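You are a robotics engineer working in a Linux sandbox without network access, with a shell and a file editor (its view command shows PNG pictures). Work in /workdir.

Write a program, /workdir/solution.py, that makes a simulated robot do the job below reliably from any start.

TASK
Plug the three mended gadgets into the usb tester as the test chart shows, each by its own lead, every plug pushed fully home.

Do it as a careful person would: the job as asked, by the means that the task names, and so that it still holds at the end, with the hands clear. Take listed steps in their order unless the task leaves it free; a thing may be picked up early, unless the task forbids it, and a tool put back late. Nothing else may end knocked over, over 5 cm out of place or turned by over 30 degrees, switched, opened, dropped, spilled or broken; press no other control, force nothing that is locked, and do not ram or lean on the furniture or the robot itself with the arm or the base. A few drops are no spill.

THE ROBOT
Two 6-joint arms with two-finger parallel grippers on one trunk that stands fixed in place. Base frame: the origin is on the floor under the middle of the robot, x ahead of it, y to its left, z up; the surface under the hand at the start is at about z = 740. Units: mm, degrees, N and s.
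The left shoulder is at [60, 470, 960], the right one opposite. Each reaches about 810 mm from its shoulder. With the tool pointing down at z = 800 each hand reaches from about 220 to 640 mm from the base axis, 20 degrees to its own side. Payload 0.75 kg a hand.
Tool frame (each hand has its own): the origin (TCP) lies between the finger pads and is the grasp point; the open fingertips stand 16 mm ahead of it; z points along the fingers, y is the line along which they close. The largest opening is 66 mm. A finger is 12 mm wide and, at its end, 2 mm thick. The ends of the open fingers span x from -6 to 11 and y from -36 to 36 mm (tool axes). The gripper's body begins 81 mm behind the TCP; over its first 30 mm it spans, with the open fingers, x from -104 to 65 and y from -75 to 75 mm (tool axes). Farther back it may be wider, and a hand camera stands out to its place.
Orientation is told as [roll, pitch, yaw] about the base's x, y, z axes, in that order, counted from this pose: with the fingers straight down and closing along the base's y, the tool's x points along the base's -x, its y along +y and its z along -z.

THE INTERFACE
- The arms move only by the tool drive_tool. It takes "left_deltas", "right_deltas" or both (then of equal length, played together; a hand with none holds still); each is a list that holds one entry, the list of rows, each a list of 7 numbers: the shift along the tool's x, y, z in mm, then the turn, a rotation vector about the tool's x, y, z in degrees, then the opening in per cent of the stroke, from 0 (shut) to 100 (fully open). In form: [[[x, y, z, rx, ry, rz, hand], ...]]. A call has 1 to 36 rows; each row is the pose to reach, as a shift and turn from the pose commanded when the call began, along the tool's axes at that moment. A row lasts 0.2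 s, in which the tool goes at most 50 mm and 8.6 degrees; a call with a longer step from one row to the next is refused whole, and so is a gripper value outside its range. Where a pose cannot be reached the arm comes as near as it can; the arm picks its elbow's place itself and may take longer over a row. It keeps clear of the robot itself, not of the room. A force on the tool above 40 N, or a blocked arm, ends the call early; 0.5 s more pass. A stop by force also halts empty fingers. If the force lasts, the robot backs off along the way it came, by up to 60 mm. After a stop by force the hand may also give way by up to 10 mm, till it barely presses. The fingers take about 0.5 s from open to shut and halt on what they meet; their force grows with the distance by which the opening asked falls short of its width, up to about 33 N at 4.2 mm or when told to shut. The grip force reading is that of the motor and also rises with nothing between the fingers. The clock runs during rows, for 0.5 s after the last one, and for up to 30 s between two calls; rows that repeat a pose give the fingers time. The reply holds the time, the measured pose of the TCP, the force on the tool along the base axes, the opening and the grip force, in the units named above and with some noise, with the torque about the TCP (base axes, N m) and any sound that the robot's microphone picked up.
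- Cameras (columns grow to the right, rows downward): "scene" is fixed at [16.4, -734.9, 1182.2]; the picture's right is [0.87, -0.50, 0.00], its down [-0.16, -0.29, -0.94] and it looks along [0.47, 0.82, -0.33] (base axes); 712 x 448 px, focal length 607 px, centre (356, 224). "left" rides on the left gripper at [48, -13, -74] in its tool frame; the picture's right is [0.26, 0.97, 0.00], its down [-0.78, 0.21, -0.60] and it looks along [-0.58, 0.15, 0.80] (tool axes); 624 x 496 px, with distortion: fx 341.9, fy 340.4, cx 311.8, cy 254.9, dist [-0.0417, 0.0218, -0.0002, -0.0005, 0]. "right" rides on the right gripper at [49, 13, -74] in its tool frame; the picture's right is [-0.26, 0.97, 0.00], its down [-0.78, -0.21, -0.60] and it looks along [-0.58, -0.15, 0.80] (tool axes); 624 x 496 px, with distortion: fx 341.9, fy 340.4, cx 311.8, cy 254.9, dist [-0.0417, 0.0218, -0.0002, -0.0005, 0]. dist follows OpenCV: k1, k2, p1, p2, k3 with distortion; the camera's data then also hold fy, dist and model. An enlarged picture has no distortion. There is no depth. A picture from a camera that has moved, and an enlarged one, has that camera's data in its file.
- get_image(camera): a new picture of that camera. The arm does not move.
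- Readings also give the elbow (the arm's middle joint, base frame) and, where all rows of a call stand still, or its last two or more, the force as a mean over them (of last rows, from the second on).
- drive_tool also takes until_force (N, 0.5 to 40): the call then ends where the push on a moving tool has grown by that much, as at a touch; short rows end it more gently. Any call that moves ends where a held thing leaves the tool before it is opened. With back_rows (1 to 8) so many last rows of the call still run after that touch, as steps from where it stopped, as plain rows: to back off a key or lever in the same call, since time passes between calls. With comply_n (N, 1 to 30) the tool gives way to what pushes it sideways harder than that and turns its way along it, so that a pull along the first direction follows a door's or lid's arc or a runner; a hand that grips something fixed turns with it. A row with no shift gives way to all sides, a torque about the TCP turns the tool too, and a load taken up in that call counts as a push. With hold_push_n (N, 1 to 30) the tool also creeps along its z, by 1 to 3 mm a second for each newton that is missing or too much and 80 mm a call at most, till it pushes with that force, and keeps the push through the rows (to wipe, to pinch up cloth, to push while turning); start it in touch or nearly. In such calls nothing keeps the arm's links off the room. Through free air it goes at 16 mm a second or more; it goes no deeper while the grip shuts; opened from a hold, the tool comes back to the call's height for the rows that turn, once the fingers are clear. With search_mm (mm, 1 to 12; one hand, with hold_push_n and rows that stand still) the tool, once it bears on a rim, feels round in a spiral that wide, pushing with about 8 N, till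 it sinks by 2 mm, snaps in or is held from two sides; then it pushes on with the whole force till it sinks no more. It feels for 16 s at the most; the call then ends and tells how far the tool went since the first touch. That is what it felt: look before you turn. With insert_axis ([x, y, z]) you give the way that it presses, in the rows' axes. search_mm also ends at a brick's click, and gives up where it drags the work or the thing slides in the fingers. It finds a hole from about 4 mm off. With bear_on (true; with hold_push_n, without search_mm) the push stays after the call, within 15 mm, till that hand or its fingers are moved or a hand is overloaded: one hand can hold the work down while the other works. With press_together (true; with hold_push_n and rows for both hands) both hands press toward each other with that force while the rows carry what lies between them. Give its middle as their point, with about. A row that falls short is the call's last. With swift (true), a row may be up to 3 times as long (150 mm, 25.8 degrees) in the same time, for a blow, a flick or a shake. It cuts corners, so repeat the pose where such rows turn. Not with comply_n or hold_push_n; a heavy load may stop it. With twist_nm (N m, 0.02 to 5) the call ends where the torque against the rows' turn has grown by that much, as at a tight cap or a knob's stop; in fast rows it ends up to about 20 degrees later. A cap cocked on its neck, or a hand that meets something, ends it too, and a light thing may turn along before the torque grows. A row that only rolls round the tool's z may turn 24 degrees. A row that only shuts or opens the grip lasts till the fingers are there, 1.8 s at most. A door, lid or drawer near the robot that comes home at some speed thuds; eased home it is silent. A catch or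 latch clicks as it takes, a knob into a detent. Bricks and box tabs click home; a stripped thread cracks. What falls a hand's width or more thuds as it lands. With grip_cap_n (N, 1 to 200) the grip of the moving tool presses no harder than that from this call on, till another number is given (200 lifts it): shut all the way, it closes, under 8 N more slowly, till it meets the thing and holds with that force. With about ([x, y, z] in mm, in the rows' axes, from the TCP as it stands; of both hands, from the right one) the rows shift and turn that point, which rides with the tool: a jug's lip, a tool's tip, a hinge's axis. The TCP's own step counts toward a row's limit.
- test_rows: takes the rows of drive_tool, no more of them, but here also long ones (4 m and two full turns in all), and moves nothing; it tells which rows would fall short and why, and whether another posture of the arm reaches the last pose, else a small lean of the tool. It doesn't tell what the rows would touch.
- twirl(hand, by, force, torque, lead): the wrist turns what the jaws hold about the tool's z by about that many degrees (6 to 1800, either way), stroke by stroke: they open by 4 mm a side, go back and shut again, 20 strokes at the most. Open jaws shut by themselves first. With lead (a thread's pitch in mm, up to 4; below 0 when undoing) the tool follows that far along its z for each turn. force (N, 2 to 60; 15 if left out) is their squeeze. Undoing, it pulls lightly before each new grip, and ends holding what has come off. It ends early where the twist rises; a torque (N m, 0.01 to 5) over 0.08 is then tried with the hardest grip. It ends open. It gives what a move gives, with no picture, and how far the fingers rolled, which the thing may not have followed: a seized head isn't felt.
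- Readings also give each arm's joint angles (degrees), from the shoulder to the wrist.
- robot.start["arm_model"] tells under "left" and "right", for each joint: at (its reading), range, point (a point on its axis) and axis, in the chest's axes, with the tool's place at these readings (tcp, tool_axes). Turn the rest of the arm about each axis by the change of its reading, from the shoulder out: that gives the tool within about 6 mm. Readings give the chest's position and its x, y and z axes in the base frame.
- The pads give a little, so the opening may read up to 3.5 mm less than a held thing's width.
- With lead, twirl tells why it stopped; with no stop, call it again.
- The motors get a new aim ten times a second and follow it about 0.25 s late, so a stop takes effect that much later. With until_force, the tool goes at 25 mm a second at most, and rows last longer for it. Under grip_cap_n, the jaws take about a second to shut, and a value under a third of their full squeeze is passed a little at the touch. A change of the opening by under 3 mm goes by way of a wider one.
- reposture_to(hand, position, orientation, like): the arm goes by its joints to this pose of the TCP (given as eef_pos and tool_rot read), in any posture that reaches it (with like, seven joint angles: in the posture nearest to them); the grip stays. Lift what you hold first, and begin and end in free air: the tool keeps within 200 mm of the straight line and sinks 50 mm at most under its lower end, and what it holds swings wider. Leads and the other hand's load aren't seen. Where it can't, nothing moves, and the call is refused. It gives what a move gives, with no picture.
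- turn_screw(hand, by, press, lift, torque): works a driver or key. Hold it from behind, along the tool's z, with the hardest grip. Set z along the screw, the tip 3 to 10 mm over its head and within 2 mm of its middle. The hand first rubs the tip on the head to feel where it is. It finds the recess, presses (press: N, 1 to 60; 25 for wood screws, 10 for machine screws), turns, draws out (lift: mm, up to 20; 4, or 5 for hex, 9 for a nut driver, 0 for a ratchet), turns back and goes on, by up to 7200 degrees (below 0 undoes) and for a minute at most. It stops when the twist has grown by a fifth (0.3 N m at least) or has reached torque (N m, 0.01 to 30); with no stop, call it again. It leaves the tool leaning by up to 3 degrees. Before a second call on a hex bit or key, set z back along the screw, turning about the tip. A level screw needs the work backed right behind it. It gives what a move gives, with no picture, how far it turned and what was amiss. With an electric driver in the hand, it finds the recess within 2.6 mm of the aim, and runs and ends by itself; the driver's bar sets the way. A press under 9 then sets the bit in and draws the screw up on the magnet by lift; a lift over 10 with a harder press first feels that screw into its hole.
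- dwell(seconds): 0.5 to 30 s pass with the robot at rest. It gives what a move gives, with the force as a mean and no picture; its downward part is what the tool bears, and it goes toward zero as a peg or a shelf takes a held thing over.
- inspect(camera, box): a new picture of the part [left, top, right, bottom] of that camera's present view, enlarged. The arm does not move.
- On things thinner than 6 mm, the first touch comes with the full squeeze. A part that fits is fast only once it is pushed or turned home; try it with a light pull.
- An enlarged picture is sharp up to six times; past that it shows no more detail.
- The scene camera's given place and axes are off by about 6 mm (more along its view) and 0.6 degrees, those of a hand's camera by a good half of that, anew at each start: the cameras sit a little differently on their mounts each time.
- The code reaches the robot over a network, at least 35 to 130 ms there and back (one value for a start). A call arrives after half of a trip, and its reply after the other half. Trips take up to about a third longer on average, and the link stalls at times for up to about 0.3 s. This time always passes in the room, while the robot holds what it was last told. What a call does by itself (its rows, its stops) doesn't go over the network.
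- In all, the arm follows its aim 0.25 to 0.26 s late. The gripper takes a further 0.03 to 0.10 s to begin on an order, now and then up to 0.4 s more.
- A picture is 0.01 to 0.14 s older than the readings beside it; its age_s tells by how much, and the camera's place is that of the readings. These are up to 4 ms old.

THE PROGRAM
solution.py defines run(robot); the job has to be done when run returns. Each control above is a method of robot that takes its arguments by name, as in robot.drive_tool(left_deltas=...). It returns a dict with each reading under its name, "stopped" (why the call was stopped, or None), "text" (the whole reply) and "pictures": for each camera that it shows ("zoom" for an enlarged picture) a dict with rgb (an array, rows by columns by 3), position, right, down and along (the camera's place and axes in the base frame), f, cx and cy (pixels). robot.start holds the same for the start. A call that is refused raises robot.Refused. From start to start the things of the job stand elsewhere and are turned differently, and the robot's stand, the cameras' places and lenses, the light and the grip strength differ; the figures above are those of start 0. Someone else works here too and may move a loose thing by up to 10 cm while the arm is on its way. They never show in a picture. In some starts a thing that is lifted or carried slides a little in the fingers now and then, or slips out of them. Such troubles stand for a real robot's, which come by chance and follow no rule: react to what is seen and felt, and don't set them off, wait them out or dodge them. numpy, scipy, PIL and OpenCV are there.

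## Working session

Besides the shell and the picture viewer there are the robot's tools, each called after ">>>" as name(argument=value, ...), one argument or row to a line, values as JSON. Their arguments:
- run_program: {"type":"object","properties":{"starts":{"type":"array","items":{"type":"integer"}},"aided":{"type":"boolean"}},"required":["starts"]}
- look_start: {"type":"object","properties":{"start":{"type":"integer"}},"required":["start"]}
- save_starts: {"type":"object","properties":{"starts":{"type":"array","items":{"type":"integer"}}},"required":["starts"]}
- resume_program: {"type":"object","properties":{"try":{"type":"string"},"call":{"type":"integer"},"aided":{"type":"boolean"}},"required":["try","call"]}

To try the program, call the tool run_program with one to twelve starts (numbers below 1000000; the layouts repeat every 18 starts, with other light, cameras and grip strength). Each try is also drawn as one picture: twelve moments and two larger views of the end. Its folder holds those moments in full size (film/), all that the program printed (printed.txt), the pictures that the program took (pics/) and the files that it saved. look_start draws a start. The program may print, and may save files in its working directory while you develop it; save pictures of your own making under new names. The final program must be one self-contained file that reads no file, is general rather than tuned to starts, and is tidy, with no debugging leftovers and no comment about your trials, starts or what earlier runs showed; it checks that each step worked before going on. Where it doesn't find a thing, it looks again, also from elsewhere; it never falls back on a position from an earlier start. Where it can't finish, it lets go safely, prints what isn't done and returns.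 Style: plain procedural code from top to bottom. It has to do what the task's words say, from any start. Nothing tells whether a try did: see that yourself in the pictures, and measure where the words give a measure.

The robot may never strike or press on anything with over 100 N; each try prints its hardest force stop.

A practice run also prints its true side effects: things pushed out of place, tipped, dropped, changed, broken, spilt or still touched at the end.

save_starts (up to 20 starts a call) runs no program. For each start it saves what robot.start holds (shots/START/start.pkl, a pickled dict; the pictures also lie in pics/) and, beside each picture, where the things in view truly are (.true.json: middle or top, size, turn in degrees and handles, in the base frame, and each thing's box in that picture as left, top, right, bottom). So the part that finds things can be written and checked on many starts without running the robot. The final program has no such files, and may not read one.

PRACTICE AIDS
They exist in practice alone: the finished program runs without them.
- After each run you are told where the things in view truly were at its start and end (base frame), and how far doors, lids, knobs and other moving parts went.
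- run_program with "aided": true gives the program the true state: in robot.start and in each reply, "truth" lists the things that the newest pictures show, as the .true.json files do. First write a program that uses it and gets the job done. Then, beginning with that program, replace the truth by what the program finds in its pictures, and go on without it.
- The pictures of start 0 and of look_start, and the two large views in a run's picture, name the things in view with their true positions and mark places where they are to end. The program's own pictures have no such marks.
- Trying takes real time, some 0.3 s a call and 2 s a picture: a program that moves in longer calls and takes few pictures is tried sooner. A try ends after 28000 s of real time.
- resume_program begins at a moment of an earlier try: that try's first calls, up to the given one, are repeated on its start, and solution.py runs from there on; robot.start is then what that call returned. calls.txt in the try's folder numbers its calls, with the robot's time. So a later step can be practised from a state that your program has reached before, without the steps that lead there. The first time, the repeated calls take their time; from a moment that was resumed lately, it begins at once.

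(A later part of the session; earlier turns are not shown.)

```bash
cd /workdir; cat src/f_job.py
```

```text
# ---------------------------------------------------------------- steps of the job

def parking(hand):
    return shift(300, 380 * SIDE[hand], 1000) @ DOWN


def park(robot, hand):
    goal = inv(WORLD['board']) @ parking(hand)
    if norm(where(hand)[:3, 3] - goal[:3, 3]) > 30:
        move(robot, hand, [shift(z=max(0, 130 - where(hand)[2, 3])) @ where(hand), goal], opening=66)


def go_to(robot, hand, goals, **options):
    """Parks the other hand, then takes this one over the things and through these poses."""
    park(robot, HANDS[hand == 'left'])
    rise = shift(z=max(0, 110 - where(hand)[2, 3])) @ where(hand)
    return move(robot, hand, ([rise] if where(hand)[2, 3] < 95 else []) + goals, **options)


def hides(view, front, back):
    """Whether a plug at one point of the board frame covers another point in the view."""
    eye = inv(view['board'])[:3, 3]
    return norm(np.cross(unit(back - eye), front - eye)) < 18


def look_down(robot, x, y, height=130):
    """Looks at a place on the board with the nearer hand, aslant if it is far, and notes the loose plugs in view."""
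    goal = shift(x, y, height) @ DOWN
    hand = min(HANDS, key=lambda h: wrist_distance(h, goal))
    axis = unit(np.cross([0, 0, 1], apply(inv(WORLD['board']), ARMS[hand]['points'][1]) - goal[:3, 3]))
    for lean in range(3, 36, 3):
        if wrist_distance(hand, goal) > 560:
            goal = shift(x, y) @ twist(np.r_[0, 0, 0, lean * axis]) @ shift(z=height) @ DOWN
    go_to(robot, hand, [goal], opening=66, rest=1)
    view = look(robot, hand)
    if ARMS[hand]['mount share'] < 0.8:
        calibrate_mount(hand, view)
        note('  mount', hand, view['fingers']['share'], ARMS[hand]['mount'][:3, 3] - ARMS[hand]['given mount'][:3, 3])  #DEV
    view['plugs'] = {}
    for colour, sockets in CHART.items():
        seated = [seat(s)[:3, 3] for s in sockets if s in WORLD['done']]
        kinds = [SOCKETS[s][2] for s in sockets if s not in WORLD['done']]
        for score, kind, P in plugs_in_view(view, colour, kinds) if kinds else []:
            note('  saw', colour, kind, float(score), brief(P), check(robot, colour, kind))  #DEV
            if (colour, kind) not in view['plugs'] and not any(hides(view, point, P[:3, 3]) for point in seated):
                view['plugs'][colour, kind] = (score, P)
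                if score > 0.62:
                    WORLD['plugs'][colour, kind] = P
    return view


def survey(robot):
    """Finds the board, with the hands' cameras if the scene camera doesn't show it, and the plugs on it."""
    if not find_board(robot.start['pictures']['scene']) \
            and not any(find_board(take_picture(robot, camera)) for camera in ('scene', *HANDS)):
        for hand in HANDS:
            drive(robot, hand, [parking(hand)], rest=2)
        if not any(find_board(take_picture(robot, camera)) for camera in ('scene', *HANDS)):
            raise Trouble("the work board isn't to be seen")
    for hand in HANDS:
        locate_hand(hand, hand_view(hand, take_picture(robot, hand)))
    for y in (150, -150):
        try:
            look_down(robot, -90, y, 150)
        except Trouble as trouble:
            print(trouble)


def find_plug(robot, colour, kind):
    """Looks for a loose plug, first where it was last seen, then all over the board. Gives the view and its pose."""
    spots = [(x, y) for x in (-50, -125, 15) for y in (170, -170, 0)]
    if (colour, kind) in WORLD['plugs']:
        last = WORLD['plugs'][colour, kind][:2, 3]
        spots = [last] + sorted(spots, key=lambda spot: norm(spot - last))
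    best = (0, None, None)
    for count, spot in enumerate(spots):
        for _ in range(2):
            view = look_down(robot, *spot)
            if (colour, kind) not in view['plugs']:
                break
            score, P = view['plugs'][colour, kind]
            far, spot = norm(P[:2, 3] - spot) > 40, P[:2, 3]
            best = max(best, (score - 0.15 * far, P, view), key=lambda option: option[0])
            if not far:
                break
        if best[0] > 0.62 - 0.03 * count:
            WORLD['plugs'][colour, kind] = best[1]
            return best[2], best[1]
    raise Trouble(f"the {colour} {kind} plug isn't to be seen")


def check_hold(hand, kind):
    if not -2.8 < ARMS[hand]['gap'] - PLUGS[kind][0] < 0.8:
        raise Trouble(f"the {hand} hand doesn't hold the plug")


def see_held(robot, hand, colour, kind, held, also=()):
    """Looks closely at the held plug and at further points. Gives the plug's pose in the tool frame and the view."""
    check_hold(hand, kind)
    view = look(robot, hand)
    close = look_closely(robot, hand, view, [*apply(where(hand) @ held, [(-25, 0, -3), (23, 0, 3)]), *also])
    seen = held_plug(view, close, hand, colour, kind, held)
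    note('  held', ARMS[hand]['gap'], round(close['held']['share'], 2), 'slip', brief(inv(held) @ ARMS[hand]['mount'] @ close['held']['pose']))  #DEV
    if seen is None:
        raise Trouble(f"the {colour} {kind} plug doesn't sit right in the fingers")
    return seen, close


def lower_onto(robot, hand, goal, sideways=2.2):
    """Lowers the open fingers to a grasp, again and again till they are where they should be. Gives what is left."""
    bias = np.zeros(6)
    for _ in range(5):
        approach(robot, hand, goal, (0, 0, 14), bias, 5)
        miss = difference(where(hand), goal)
        note('  down', miss)  #DEV
        if miss[2] > 6:
            raise Trouble(f'something lies in the way of the {hand} fingers')
        if abs(miss[2]) < 1.2 and norm(miss[:2]) < 2.2 and abs(miss[1]) < sideways:
            break
        bias = np.clip(bias - 0.7 * miss, -9, 9)
    return miss


def hover(robot, hand, goal, opening):
    """Brings the open fingers to just above a grasp. Notes the sockets so near that their leads may be disturbed."""
    WORLD['disturbed'] |= {socket for socket in WORLD['done'] if norm(seat(socket)[:2, 3] - goal[:2, 3]) < 110}
    go_to(robot, hand, [shift(z=90) @ goal, shift(z=50) @ goal], opening=opening)
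    move(robot, hand, [shift(z=22) @ goal], speed=10, rest=2)
    miss = difference(where(hand), shift(z=22) @ goal)
    if norm(miss[:3]) > 20 or norm(miss[3:]) > 10:
        raise Trouble(f"the {hand} hand doesn't get over the plug")


def pick_up(robot, hand, colour, kind, P, G):
    """Grips a plug that lies flat and free at P. Gives its pose in the tool frame."""
    WORLD['missed'][colour, kind] = P
    hover(robot, hand, P @ G, OPEN)
    view = look(robot, hand)
    score, P = best_plug(view, colour, colour_map(view, colour), kind, around(P, range(-6, 7, 2), range(-12, 13, 4)))
    note('  close', float(score), P is not None and brief(P), check(robot, colour, kind))  #DEV
    if score < 0.4:
        raise Trouble(f"the {colour} {kind} plug doesn't lie as it was seen")
    if lead_beside(view, colour, kind, P):
        raise Trouble(f'another lead lies against the {colour} {kind} plug')
    miss = lower_onto(robot, hand, lying(kind, *P[:2, 3], heading(P)) @ G)
    grip(robot, hand, 0)
    held = see_held(robot, hand, colour, kind, inv(G) @ shift((G @ inv(where(hand)) @ P)[0, 3], 0, -miss[2]))[0]
    del WORLD['missed'][colour, kind]
    return held


def carry(robot, hand, kind, held, goals):
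    """Lifts the held plug and takes it over the other leads through these poses of the plug."""
    now = where(hand) @ held
    over = [shift(min(0, -30 - T[0, 3]), 0, CARRY_Z - T[2, 3]) @ T for T in (now @ shift(-8), goals[0])]
    move(robot, hand, [T @ inv(held) for T in over + goals], speed=20)
    check_hold(hand, kind)
    look(robot, hand)


def let_go(robot, hand):
    grip(robot, hand, OPEN)
    move(robot, hand, [where(hand) @ shift(z=-12), shift(-10, 0, 45) @ where(hand)], speed=12)


def put_down(robot, hand, kind, held, Q):
    """Lays the held plug on the board at the pose Q."""
    carry(robot, hand, kind, held, [shift(z=25) @ Q])
    move(robot, hand, [Q @ inv(held)], speed=5, rest=2)
    let_go(robot, hand)


def force_on(hand, reading):
    """The force on the tool along the board's axes."""
    return np.dot(reading.get(hand + '_mean force', reading[hand + '_contact_force']), WORLD['board'][:3, :3])


def push_on(robot, hand, kind, force):
    """Pushes one step farther toward the devices, a short one near the end. Gives the new force."""
    check_hold(hand, kind)
    step = WORLD['board'][:3, 0] * (1.3 if WORLD['snapped'] or norm(force) > HARDEST_PUSH - 5 else 2.5)
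    return force_on(hand, drive(robot, hand, [shift(*step) @ ARMS[hand]['command']], speed=1.3, rest=2))


def push_home(robot, hand, kind, tip, friction, leeway):
    """Pushes till the plug strays aside by leeway, won't go on or snaps in, and after a snap on to its stop."""
    begin, force = (where(hand) @ tip)[:3, 3], friction
    for _ in range(18):
        at = (where(hand) @ tip)[:3, 3]
        depth, aside = at[0] - FRONT - PLAY, norm(at[1:] - begin[1:])
        note('  push', at, round(friction[0] - force[0], 1), WORLD['snapped'] and 'snap', round(norm(force)))  #DEV
        if WORLD['snapped'] or friction[0] - force[0] > np.clip(9 + 3 * depth, 9, 20) or norm(force) > HARDEST_PUSH \
                or depth > PLUGS[kind][2] + 6 or aside > leeway + max(0, min(depth, at[0] - begin[0])):
            break
        force = push_on(robot, hand, kind, force)
    at_snap = force
    for _ in range(6):
        if WORLD['snapped'] and at_snap[0] - force[0] < 4 and norm(force) < HARDEST_PUSH - 2:
            force = push_on(robot, hand, kind, force)
            note('  more', (where(hand) @ tip)[:3, 3], round(friction[0] - force[0], 1), round(norm(force)))  #DEV
    relax(robot, hand)


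def face_socket(robot, hand, colour, socket, held, bias):
    """Holds the plug before its socket and looks at both, from farther back and aside if the mouth is hidden.

    Gives the plug's pose in the tool frame, the mouth's pose and the bias that the arm needs here.
    """
    kind = SOCKETS[socket][2]
    for back, aside, lower in ((15, 0, 0), (18, 4, 1.5), (21, 8, 3), (21, 1, 4)):
        goal = shift(-PLUGS[kind][2] - back, -SIDE[hand] * aside, -lower) @ seat(socket) @ inv(held)
        for _ in range(3):
            approach(robot, hand, goal, (-15, 0, 0), bias, 3)
            miss = difference(where(hand), goal)
            bias = bias - miss
            if norm(miss[1:3]) < 2:
                break
        held, close = see_held(robot, hand, colour, kind, held, apply(seat(socket), [(HALF_BODY, 0, 4)]))
        note('  reach', wrist_distance(hand, seat(socket) @ inv(held)), hand_is_clear(seat(socket) @ inv(held), PLUGS[kind][0], 0.5), posture(hand, seat(socket) @ inv(held)), brief(inv(held) @ DOWN), ARMS[hand]['errors'])  #DEV
        if np.isinf(strain(hand, seat(socket) @ inv(held), PLUGS[kind][0], room=0.5)):
            raise Trouble(f"the {colour} {kind} plug can't go home as it sits in the fingers")
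        mouth = socket_in_view(close, socket)
        note('  standoff', socket, 'mouth', (inv(close['board']) @ close['hole']['pose'])[:3, 3] - seat(socket)[:3, 3] - [14, 0, 0], round(close['hole']['share'], 2), 'bias', bias, 'step', aside)  #DEV
        if mouth is not None:
            return held, mouth, bias
    raise Trouble("the socket's mouth isn't to be seen")


def plug_in(robot, hand, colour, socket, held):
    """Aims the held plug at its socket by the hand's camera, feels for the mouth and pushes the plug home.

    A push makes the tip slide down and toward the other arm, so it's aimed a little above and beside the mouth.
    """
    kind, bias = SOCKETS[socket][2], np.zeros(6)
    carry(robot, hand, kind, held, [seat(socket) @ shift(-PLUGS[kind][2] - 34)])
    for beside, above in ((0.5, 0.4), (0.8, 0.4), (0.5, 1.1), (0.5, -0.3), (-0.1, 0.4)):
        held, mouth, bias = face_socket(robot, hand, colour, socket, held, bias)
        tip, aim = held @ shift(HALF_BODY + PLUGS[kind][2]), shift(0, SIDE[hand] * beside, above) @ mouth
        for _ in range(6):
            reading = approach(robot, hand, shift(3) @ aim @ inv(tip), (-16, 0, 0), bias, 3)
            check_hold(hand, kind)
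            look(robot, hand)
            miss = difference(where(hand) @ tip, aim)
            note('  poke', difference(where(hand) @ tip, mouth), force_on(hand, reading).round())  #DEV
            if WORLD['snapped'] or miss[0] > 3.5 or abs(miss[1:3]).max() < 0.7:
                break
            bias[1:] -= 0.7 * miss[1:]
        push_home(robot, hand, kind, tip, force_on(hand, reading), leeway=3)
        if WORLD['snapped']:
            return
    raise Trouble(f"the {colour} {kind} plug doesn't go into its socket")


def check_socket(robot, colour, socket):
    """Looks at a socket, which no longer counts as done if it's empty. Gives the pose of the plug in it, or None."""
    hand, G = socket_grasp(socket)
    above = shift(-40, 0, 45) @ seat(socket) @ G
    if norm(difference(where(hand), above)) < 50:
        move(robot, hand, [above], opening=OPEN, rest=1)
    else:
        go_to(robot, hand, [shift(z=30) @ above, above], opening=OPEN, rest=1)
    view = look(robot, hand)
    score, P = plug_in_socket(view, colour, socket)
    if score < 0.6:
        close = look_closely(robot, hand, view, apply(seat(socket), [(HALF_BODY, 0, 0)]))
        empty = socket_in_view(close, socket, 0.75) is not None
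        note('  empty?', socket, round(close['hole']['share'], 2))  #DEV
        if empty or score < 0.3 and WORLD['latched'] < len(WORLD['done']):
            WORLD['done'].discard(socket)
            return None
    return P if score > 0.3 else None


def press_home(robot, socket, P):
    """Grips a plug that sticks in its socket at P, which turns it straight, and pushes it on."""
    kind, (hand, G) = SOCKETS[socket][2], socket_grasp(socket)
    tip = shift(HALF_BODY + PLUGS[kind][2])
    straight = shift(P[0, 3], (P @ tip)[1, 3], P[2, 3])
    goal = straight @ G
    move(robot, hand, [shift(z=25) @ goal], speed=15)
    lower_onto(robot, hand, goal, sideways=0.8)
    friction = force_on(hand, grip(robot, hand, 0)) - [4, 0, 0]
    push_home(robot, hand, kind, inv(where(hand)) @ straight @ tip, friction, leeway=1)


def free_hands(robot, lay_down=True):
    """Opens a hand that is shut. A plug that it holds is first laid down, well clear of the devices."""
    for hand in HANDS:
        if ARMS[hand]['opening'] == 0:
            tool = where(hand)
            if lay_down and ARMS[hand]['gap'] > 3 and tool[2, 3] > 28:
                back = shift(min(0, -50 - tool[0, 3])) @ tool
                move(robot, hand, [back, shift(z=21 - tool[2, 3]) @ back], speed=10, rest=2)
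            let_go(robot, hand)


def lay_flat(robot, colour, socket, view, P):
    """Moves a plug that was seen at P, and may lie on or against a lead, to bare board.

    Its height comes from several views. The fingers open just enough and stay above any lead that lies on the board.
    """
    kind, eyes, points = SOCKETS[socket][2], [inv(view['board'])[:3, 3]], [P[:3, 3]]
    for step in ((20, 70), (20, -70), (-45, 0)):
        other = look_down(robot, *P[:2, 3] + step)
        if (colour, kind) in other['plugs'] and norm(other['plugs'][colour, kind][1][:3, 3] - P[:3, 3]) < 25:
            eyes.append(inv(other['board'])[:3, 3])
            points.append(other['plugs'][colour, kind][1][:3, 3])
    x, y, z = meeting_point(eyes, points) if len(eyes) > 1 else P[:3, 3]
    P = shift(z=np.clip(z - PLUGS[kind][1] / 2, 3.5, 30)) @ lying(kind, x, y, heading(P))
    hand, G, Q = relay(view, colour, socket, P)
    note('LAY FLAT', colour, kind, len(eyes), brief(P), check(robot, colour, kind), hand, brief(G @ DOWN), brief(Q))  #DEV
    hover(robot, hand, P @ G, PLUGS[kind][0] + 11)
    look(robot, hand)
    lower_onto(robot, hand, P @ G)
    grip(robot, hand, 0)
    note('  gap', ARMS[hand]['gap'])  #DEV
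    if not 7 < ARMS[hand]['gap'] < PLUGS[kind][0] + 2.3:
        raise Trouble(f"the {hand} hand doesn't hold the plug")
    move(robot, hand, [shift(z=CARRY_Z - T[2, 3]) @ T @ G for T in (P, Q)] + [shift(z=12) @ Q @ G], speed=20)
    let_go(robot, hand)
    WORLD['plugs'][colour, kind] = Q


def fetch(robot, colour, socket):
    """Takes a loose plug to its socket, by way of a better place on the board if no hand can do it in one go."""
    kind = SOCKETS[socket][2]
    for _ in range(4):
        view, P = find_plug(robot, colour, kind)
        P, missed = lying(kind, *P[:2, 3], heading(P)), WORLD['missed'].pop((colour, kind), None)
        if missed is not None and norm(missed[:2, 3] - P[:2, 3]) < 25:
            lay_flat(robot, colour, socket, view, P)
            continue
        direct = direct_grasp(socket, P)
        if direct:
            hand, G = direct
            note('DIRECT', colour, socket, hand, brief(G @ DOWN)[4], wrist_distance(hand, P @ G), wrist_distance(hand, seat(socket) @ G))  #DEV
            held = pick_up(robot, hand, colour, kind, P, G)
            WORLD['tried'].add(socket)
            return plug_in(robot, hand, colour, socket, held)
        hand, G, Q = relay(view, colour, socket, P)
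        note('RELAY', colour, socket, hand, brief(G @ DOWN), brief(Q))  #DEV
        put_down(robot, hand, kind, pick_up(robot, hand, colour, kind, P, G), Q)
        WORLD['plugs'][colour, kind] = Q
    raise Trouble(f"the {colour} {kind} plug doesn't stay where it is put")


def connect(robot, colour, socket):
    """Gets a lead's plug home in a socket, beginning anew after each trouble."""
    for _ in range(5):
        WORLD['snapped'] = False
        try:
            free_hands(robot)
            sticking = check_socket(robot, colour, socket) if socket in WORLD['tried'] else None
            if sticking is None:
                fetch(robot, colour, socket)
            else:
                press_home(robot, socket, sticking)
        except Trouble as trouble:
            print(f'{colour} lead to {socket}: {trouble}')
            note('TROUBLE', trouble)  #DEV
        if WORLD['snapped']:
            WORLD['done'].add(socket)
            WORLD['plugs'][colour, SOCKETS[socket][2]] = seat(socket)
            note('DONE', colour, socket, robot.last['t'])  #DEV
            return free_hands(robot, lay_down=False)


def recheck(robot, colour, socket, loose):
    """Looks at a plug that was home. Pushes it again if it may be loose, and lightly if it sits askew."""
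    for pushes_left in (2, 1, 0):
        P = check_socket(robot, colour, socket)
        note('RECHECK', socket, loose, P is not None and round(heading(P), 1), check(robot, colour, SOCKETS[socket][2]))  #DEV
        if P is None or not loose and abs(heading(P)) < 3:
            return
        if not pushes_left:
            raise Trouble(f'the plug still sits {abs(heading(P)):.0f} degrees askew')
        WORLD['snapped'], loose = not loose, False
        press_home(robot, socket, P)
        free_hands(robot, lay_down=False)


def check_all(robot):
    """Checks each socket. If more plugs were heard to come loose than are missing, pushes them till all is well."""
    for loose in (False, True):
        for colour, socket in sorted(ENDS, key=lambda end: -SOCKETS[end[1]][1]):
            if socket in WORLD['done'] and not (loose and WORLD['latched'] >= len(WORLD['done'])):
                try:
                    recheck(robot, colour, socket, loose or socket in WORLD['disturbed'])
                    WORLD['disturbed'].discard(socket)
                except Trouble as trouble:
                    print(f'checking {socket}: {trouble}')
                    note('TROUBLE', trouble)  #DEV
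                    free_hands(robot, lay_down=False)


def connect_all(robot):
    """Connects the leads as the chart shows, checks them and connects again what isn't home."""
    for _ in range(4):
        try:
            for colour, socket in ENDS:
                if socket not in WORLD['done']:
                    connect(robot, colour, socket)
            free_hands(robot)
            check_all(robot)
            if len(WORLD['done']) == len(ENDS):
                return
        except Trouble as trouble:
            print(trouble)


def clear_hands(robot):
    """Lets go of everything and parks both hands, going on if an arm is stopped on its way."""
    for _ in range(3):
        try:
            free_hands(robot)
            for hand in HANDS:
                park(robot, hand)
            return
        except (Trouble, robot.Refused) as trouble:
            print(trouble)


def run(robot):
    set_up_arms(robot.start)
    WORLD.update(plugs={}, missed={}, tried=set(), done=set(), disturbed=set(), snapped=False, latched=0)
    try:
        survey(robot)
        connect_all(robot)
    except (Trouble, robot.Refused) as trouble:
        print(trouble)
    if 'board' in WORLD:
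        clear_hands(robot)
    missing = [f'{colour} lead to {s}' for colour, s in ENDS if s not in WORLD['done']]
    if not missing and WORLD['latched'] < len(ENDS):
        missing = ['a plug was heard to come loose and not to latch again']
    print('Not done: ' + ', '.join(missing) if missing else 'All six plugs are home.')
```

```bash
cd /workdir; cat src/a_head.py src/c_arms.py
```

```text
"""Plugs the three gadgets into the usb tester.

Lengths are in mm, angles in degrees, poses are 4x4 matrices. The board frame has its origin in the middle of the
work board's top, x toward the devices, y to the left and z up. A plug's frame has x toward its metal tip.
The arms' readings are too coarse for a socket, so each hand is placed by fitting a model of the board to its camera.
"""
import cv2
import numpy as np
from numpy.linalg import inv, norm
from scipy.spatial.transform import Rotation

RANDOM = np.random.default_rng(0)
TABLE_Z, HALF_BOARD, GRID = 740, (169.5, 277.6), 49.6
HANDS, SIDE = ('left', 'right'), {'left': 1, 'right': -1}
BOARD, WOOD, DARK, LIGHT, BLUE, ORANGE, OTHER = range(7)
OUTLINE, RIDGE, STEP = range(3)

# Devices: middle y, half width, depth, height, corner radius, material. All their fronts lie in one plane.
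DEVICES = {'tester': (62.05, 84.8, 80, 69.5, 2.5, DARK), 'night light': (228.2, 35.1, 70, 45.9, 4, WOOD),
           'zapper': (-104.9, 39, 80, 62, 10, LIGHT), 'battery': (-225.9, 37.4, 80, 51.5, 4, BLUE)}
FRONT, SOCKET_Z = 55, 33.5
# Sockets: device, y, kind of plug.
SOCKETS = {'port A': ('tester', 114.3, 'usb'), 'port B': ('tester', 62.05, 'usb'), 'port C': ('tester', 9.8, 'usb'),
           'night light': ('night light', 228.2, 'small'), 'zapper': ('zapper', -104.9, 'round'),
           'battery': ('battery', -225.9, 'small')}
HOLES = {'usb': (6.6, 2.78), 'small': (4.76, 1.71), 'round': (3.2, 3.2)}
# Plugs: the body's width and height; the metal tip's length, width and height, and its length up to its chamfer.
PLUGS = {'usb': (16, 11, 9, 12, 4.5, 7), 'small': (13, 10, 6, 8.3, 2.5, 5.3), 'round': (12, 12, 10, 5.5, 5.5, 7.6)}
HALF_BODY, CORNER, SLEEVE = 14, 2.05, (3.57, 2.57, 10)
# The opening round a plug, its height when carried, the wrist's reach, a device's play in its cleats, the push (N).
OPEN, CARRY_Z, LONGEST_REACH, PLAY, HARDEST_PUSH = 34, 62, 590, 1.25, 33
COLOURS = {'black': DARK, 'orange': ORANGE, 'white': LIGHT}
# The test chart: each lead's colour, its gadget and its port.
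CHART = {'black': ('zapper', 'port B'), 'orange': ('battery', 'port C'), 'white': ('night light', 'port A')}
ENDS = [(colour, socket) for colour, sockets in CHART.items() for socket in sockets]


# ---------------------------------------------------------------- geometry

def pose(rotation=np.eye(3), position=(0, 0, 0)):
    T = np.eye(4)
    T[:3, :3], T[:3, 3] = rotation, position
    return T


def shift(x=0, y=0, z=0):
    return pose(position=(x, y, z))


def turn(roll=0, pitch=0, yaw=0):
    return pose(Rotation.from_euler('xyz', [roll, pitch, yaw], degrees=True).as_matrix())


def twist(d):
    return pose(Rotation.from_rotvec(d[3:], degrees=True).as_matrix(), d[:3])


def untwist(T):
    return np.r_[T[:3, 3], Rotation.from_matrix(T[:3, :3]).as_rotvec(degrees=True)]


def difference(A, B):
    """The shift and the turn that lead from B to A, along the axes that both are given in."""
    return np.r_[A[:3, 3] - B[:3, 3], untwist(A @ inv(B))[3:]]


def apply(T, points):
    return np.asarray(points, float) @ T[:3, :3].T + T[:3, 3]


def unit(a):
    return a / np.maximum(norm(a, axis=-1, keepdims=True), 1e-9)


def heading(T):
    return np.degrees(np.arctan2(T[1, 0], T[0, 0]))


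DOWN = turn(pitch=180)


# ---------------------------------------------------------------- arms

JOINTS, WRIST = [0, 1, 3, 4, 5, 6], 200
# How far a joint stays behind its command: the middle and the half width of its friction.
SAG, FRICTION = np.array([0, -0.5, 0.35, 0, 0, 0]), np.array([0.2, 0.8, 0.5, 0.2, 0.1, 0.25])
# An arm's errors are those of its six joint readings and six of the board's pose: how large they may be at first, and
# how much they may change from one look to the next.
ERRORS = np.array([1, 0.4, 0.4, 3, 2, 2.5, 7, 7, 1, 0.15, 0.15, 0.4])
DRIFT = np.array([0.02, 0.02, 0.02, 0.02, 0.02, 0.02, 1, 1, 0.6, 0.1, 0.1, 0.1])
ARMS, WORLD = {}, {}


class Trouble(Exception):
    """A step didn't work."""


def forward(hand, angles):
    """The tool's pose at these joint angles, and how each of them shifts and turns the wrist."""
    arm, T, axes = ARMS[hand], np.eye(4), []
    for point, axis, angle in zip(arm['points'], arm['axes'], angles - arm['zero']):
        axes.append((apply(T, point), T[:3, :3] @ axis))
        rotation = Rotation.from_rotvec(axis * angle, degrees=True).as_matrix()
        T = T @ pose(rotation, point - rotation @ point)
    T = T @ arm['tool']
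    points, axes = np.swapaxes(axes, 0, 1)
    return T, np.c_[np.radians(np.cross(axes, apply(T, [0, 0, -WRIST]) - points)), axes].T


def inverse(hand, goal, angles, steps=40, damping=0.02):
    """The joint angles for a pose, from those given on. They come as near as the joints' ranges allow."""
    weight, wrist = np.array([1, 1, 1, 4, 4, 4]), shift(z=-WRIST)
    for _ in range(steps):
        T, slopes = forward(hand, angles)
        slopes, miss = slopes * weight[:, None], difference(goal @ wrist, T @ wrist) * weight
        step = np.linalg.solve(slopes.T @ slopes + damping * np.eye(6), slopes.T @ miss)
        turned = (angles + step / max(1, abs(step).max() / 20) + 180) % 360 - 180
        before, angles = angles, np.clip(turned, *ARMS[hand]['range'])
        if abs(angles - before).max() < 0.002:
            break
    return angles


def read_pose(reading, hand):
    return pose(position=reading[hand + '_eef_pos']) @ turn(*reading[hand + '_tool_rot']) @ DOWN


def take_reading(reading):
    for hand, arm in ARMS.items():
        arm['angles'] = inverse(hand, read_pose(reading, hand), np.array(reading[hand + '_joint angles'])[JOINTS])
        arm['gap'] = reading[hand + '_finger_gap']


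def set_up_arms(start):
    chest = pose(np.array(start['chest axes']).T, start['chest position'])
    for hand in HANDS:
        model = start['arm_model'][hand]
        tool = pose(Rotation.from_matrix(np.array(model['tool_axes']).T).as_matrix(), model['tcp'])
        mount = inv(read_pose(start, hand)) @ make_view(start['pictures'][hand])['camera']
        ARMS[hand] = {'points': apply(chest, model['point'])[JOINTS], 'zero': np.array(model['at'])[JOINTS],
                      'axes': unit(np.array(model['axis'])[JOINTS] @ chest[:3, :3].T), 'tool': chest @ tool,
                      'range': np.array(model['range'])[JOINTS].T, 'command': read_pose(start, hand), 'opening': 66,
                      'mount': mount, 'given mount': mount, 'mount share': 0}
    take_reading(start)


def tool_at(hand, angles, errors):
    return inv(WORLD['board'] @ twist(errors[6:])) @ forward(hand, angles + errors[:6])[0]


def where(hand):
    """The tool's pose in the board frame: the readings, corrected by what the hand's camera has seen."""
    return tool_at(hand, ARMS[hand]['angles'], ARMS[hand]['errors'])


def correct(hand, seen):
    """Changes an arm's errors, by a Kalman step, so that they put the tool where it was seen."""
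    arm = ARMS[hand]
    errors, doubt = arm['errors'], arm['doubt'] + np.diag(DRIFT ** 2)
    for _ in range(2):
        T = tool_at(hand, arm['angles'], errors)
        slopes = np.array([difference(tool_at(hand, arm['angles'], errors + d), T) for d in np.eye(12) / 100]).T * 100
        gain = doubt @ slopes.T @ inv(slopes @ doubt @ slopes.T + 0.0005 * np.eye(6))
        errors = arm['errors'] + gain @ (difference(seen, T) + slopes @ (errors - arm['errors']))
    arm.update(errors=errors, doubt=doubt - gain @ slopes @ doubt, seen=True)


def angles_for(hand, goal, near):
    """What the joints have to read for the tool to be at this pose in the board frame."""
    joints, board = np.split(ARMS[hand]['errors'], 2)
    return inverse(hand, WORLD['board'] @ twist(board) @ goal, near + joints) - joints


def posture(hand, goal):
    """The same for an arm that first puts its wrist in place with the tool hanging down, and then turns the tool."""
    hanging = shift(*apply(goal, [0, 0, -WRIST]) - [0, 0, WRIST]) @ DOWN
    return angles_for(hand, goal, angles_for(hand, hanging, ARMS[hand]['zero']))


def wrist_distance(hand, goal):
    return norm(apply(WORLD['board'] @ goal, [0, 0, -WRIST]) - ARMS[hand]['points'][1])


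def drive(robot, hand, commands, opening=None, speed=35, rest=0):
    """Commands the tool through these poses (base frame) in straight lines. Gives the last reading.

    It also listens: a plug snaps as it latches in its socket and pops as it comes loose.
    """
    arm, path = ARMS[hand], [ARMS[hand]['command']]
    arm['opening'] = arm['opening'] if opening is None else opening
    for goal in commands:
        begin = path[-1]
        way = untwist(inv(begin) @ goal)
        count = int(max(norm(way[:3]) / speed, norm(way[3:]) / min(8, speed / 3))) + 1
        path += [begin @ twist(way * (k + 1) / count) for k in range(count)]
    path = path[1:] + [path[-1]] * rest
    for first in range(0, len(path), 36):
        part = path[first:first + 36]
        rows = [untwist(inv(arm['command']) @ T).tolist() + [min(100.0, arm['opening'] / 0.66)] for T in part]
        reading = robot.drive_tool(**{hand + '_deltas': [rows]})
        take_reading(reading)
        heard = str(reading.get('heard'))
        WORLD['snapped'] |= 'snap' in heard
        WORLD['latched'] += heard.count('snap') - heard.count('pop')
        arm['command'] = read_pose(reading, hand) if reading['stopped'] else part[-1]
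        if reading['stopped']:
            raise Trouble(f"the {hand} arm was {reading['stopped']}")
    return reading


def move(robot, hand, goals, opening=None, speed=35, rest=0, learn=0.4):
    """Moves the tool through these poses (board frame), commanding each joint beyond its goal by its friction.

    A wide turn goes in parts, so that the wrist stays bent one way and rolls the way round that its range allows.
    The commanded pose can't be read, so what is known of it is corrected by a part (learn) of the miss at the end.
    """
    arm, commands = ARMS[hand], []
    angles = arm['angles']
    for goal in goals:
        before, angles = angles, angles_for(hand, goal, angles)
        if angles[4] < 0 < before[4]:
            angles = posture(hand, goal)
        ahead = SAG + FRICTION * np.clip((angles - before) / 0.2, -1, 1)
        first, last = (forward(hand, end + ahead)[0][:3, 3] for end in (before, angles))
        for part in np.linspace(0, 1, 2 + int(abs(angles - before)[3:].max() // 70)):
            rotation = forward(hand, before + part * (angles - before) + ahead)[0][:3, :3]
            commands.append(pose(rotation, first + part * (last - first)))
    reading = drive(robot, hand, commands, opening, speed, rest)
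    miss = difference(where(hand), goals[-1])
    if norm(miss[:3]) > 15 or norm(miss[3:]) > 5:
        note('MISS', hand, miss)  #DEV
        learn = 1
    error = untwist(inv(arm['command']) @ forward(hand, arm['angles'] + ahead)[0])
    arm['command'] = arm['command'] @ twist(learn * error)
    return reading


def approach(robot, hand, goal, run_up, bias, speed):
    """Moves to a pose from run_up away, aiming off by a bias. Coming the same way, the joints stick the same way."""
    aim = goal.copy()
    aim[:3, :3], aim[:3, 3] = twist(bias)[:3, :3] @ goal[:3, :3], goal[:3, 3] + bias[:3]
    return move(robot, hand, [shift(*run_up) @ aim, aim], speed=speed, rest=3, learn=0)


def grip(robot, hand, opening):
    return drive(robot, hand, [], opening, rest=4)


def relax(robot, hand):
    """Takes the load off an arm that presses on something."""
    drive(robot, hand, [forward(hand, ARMS[hand]['angles'] + SAG)[0]], speed=6, rest=1)
```

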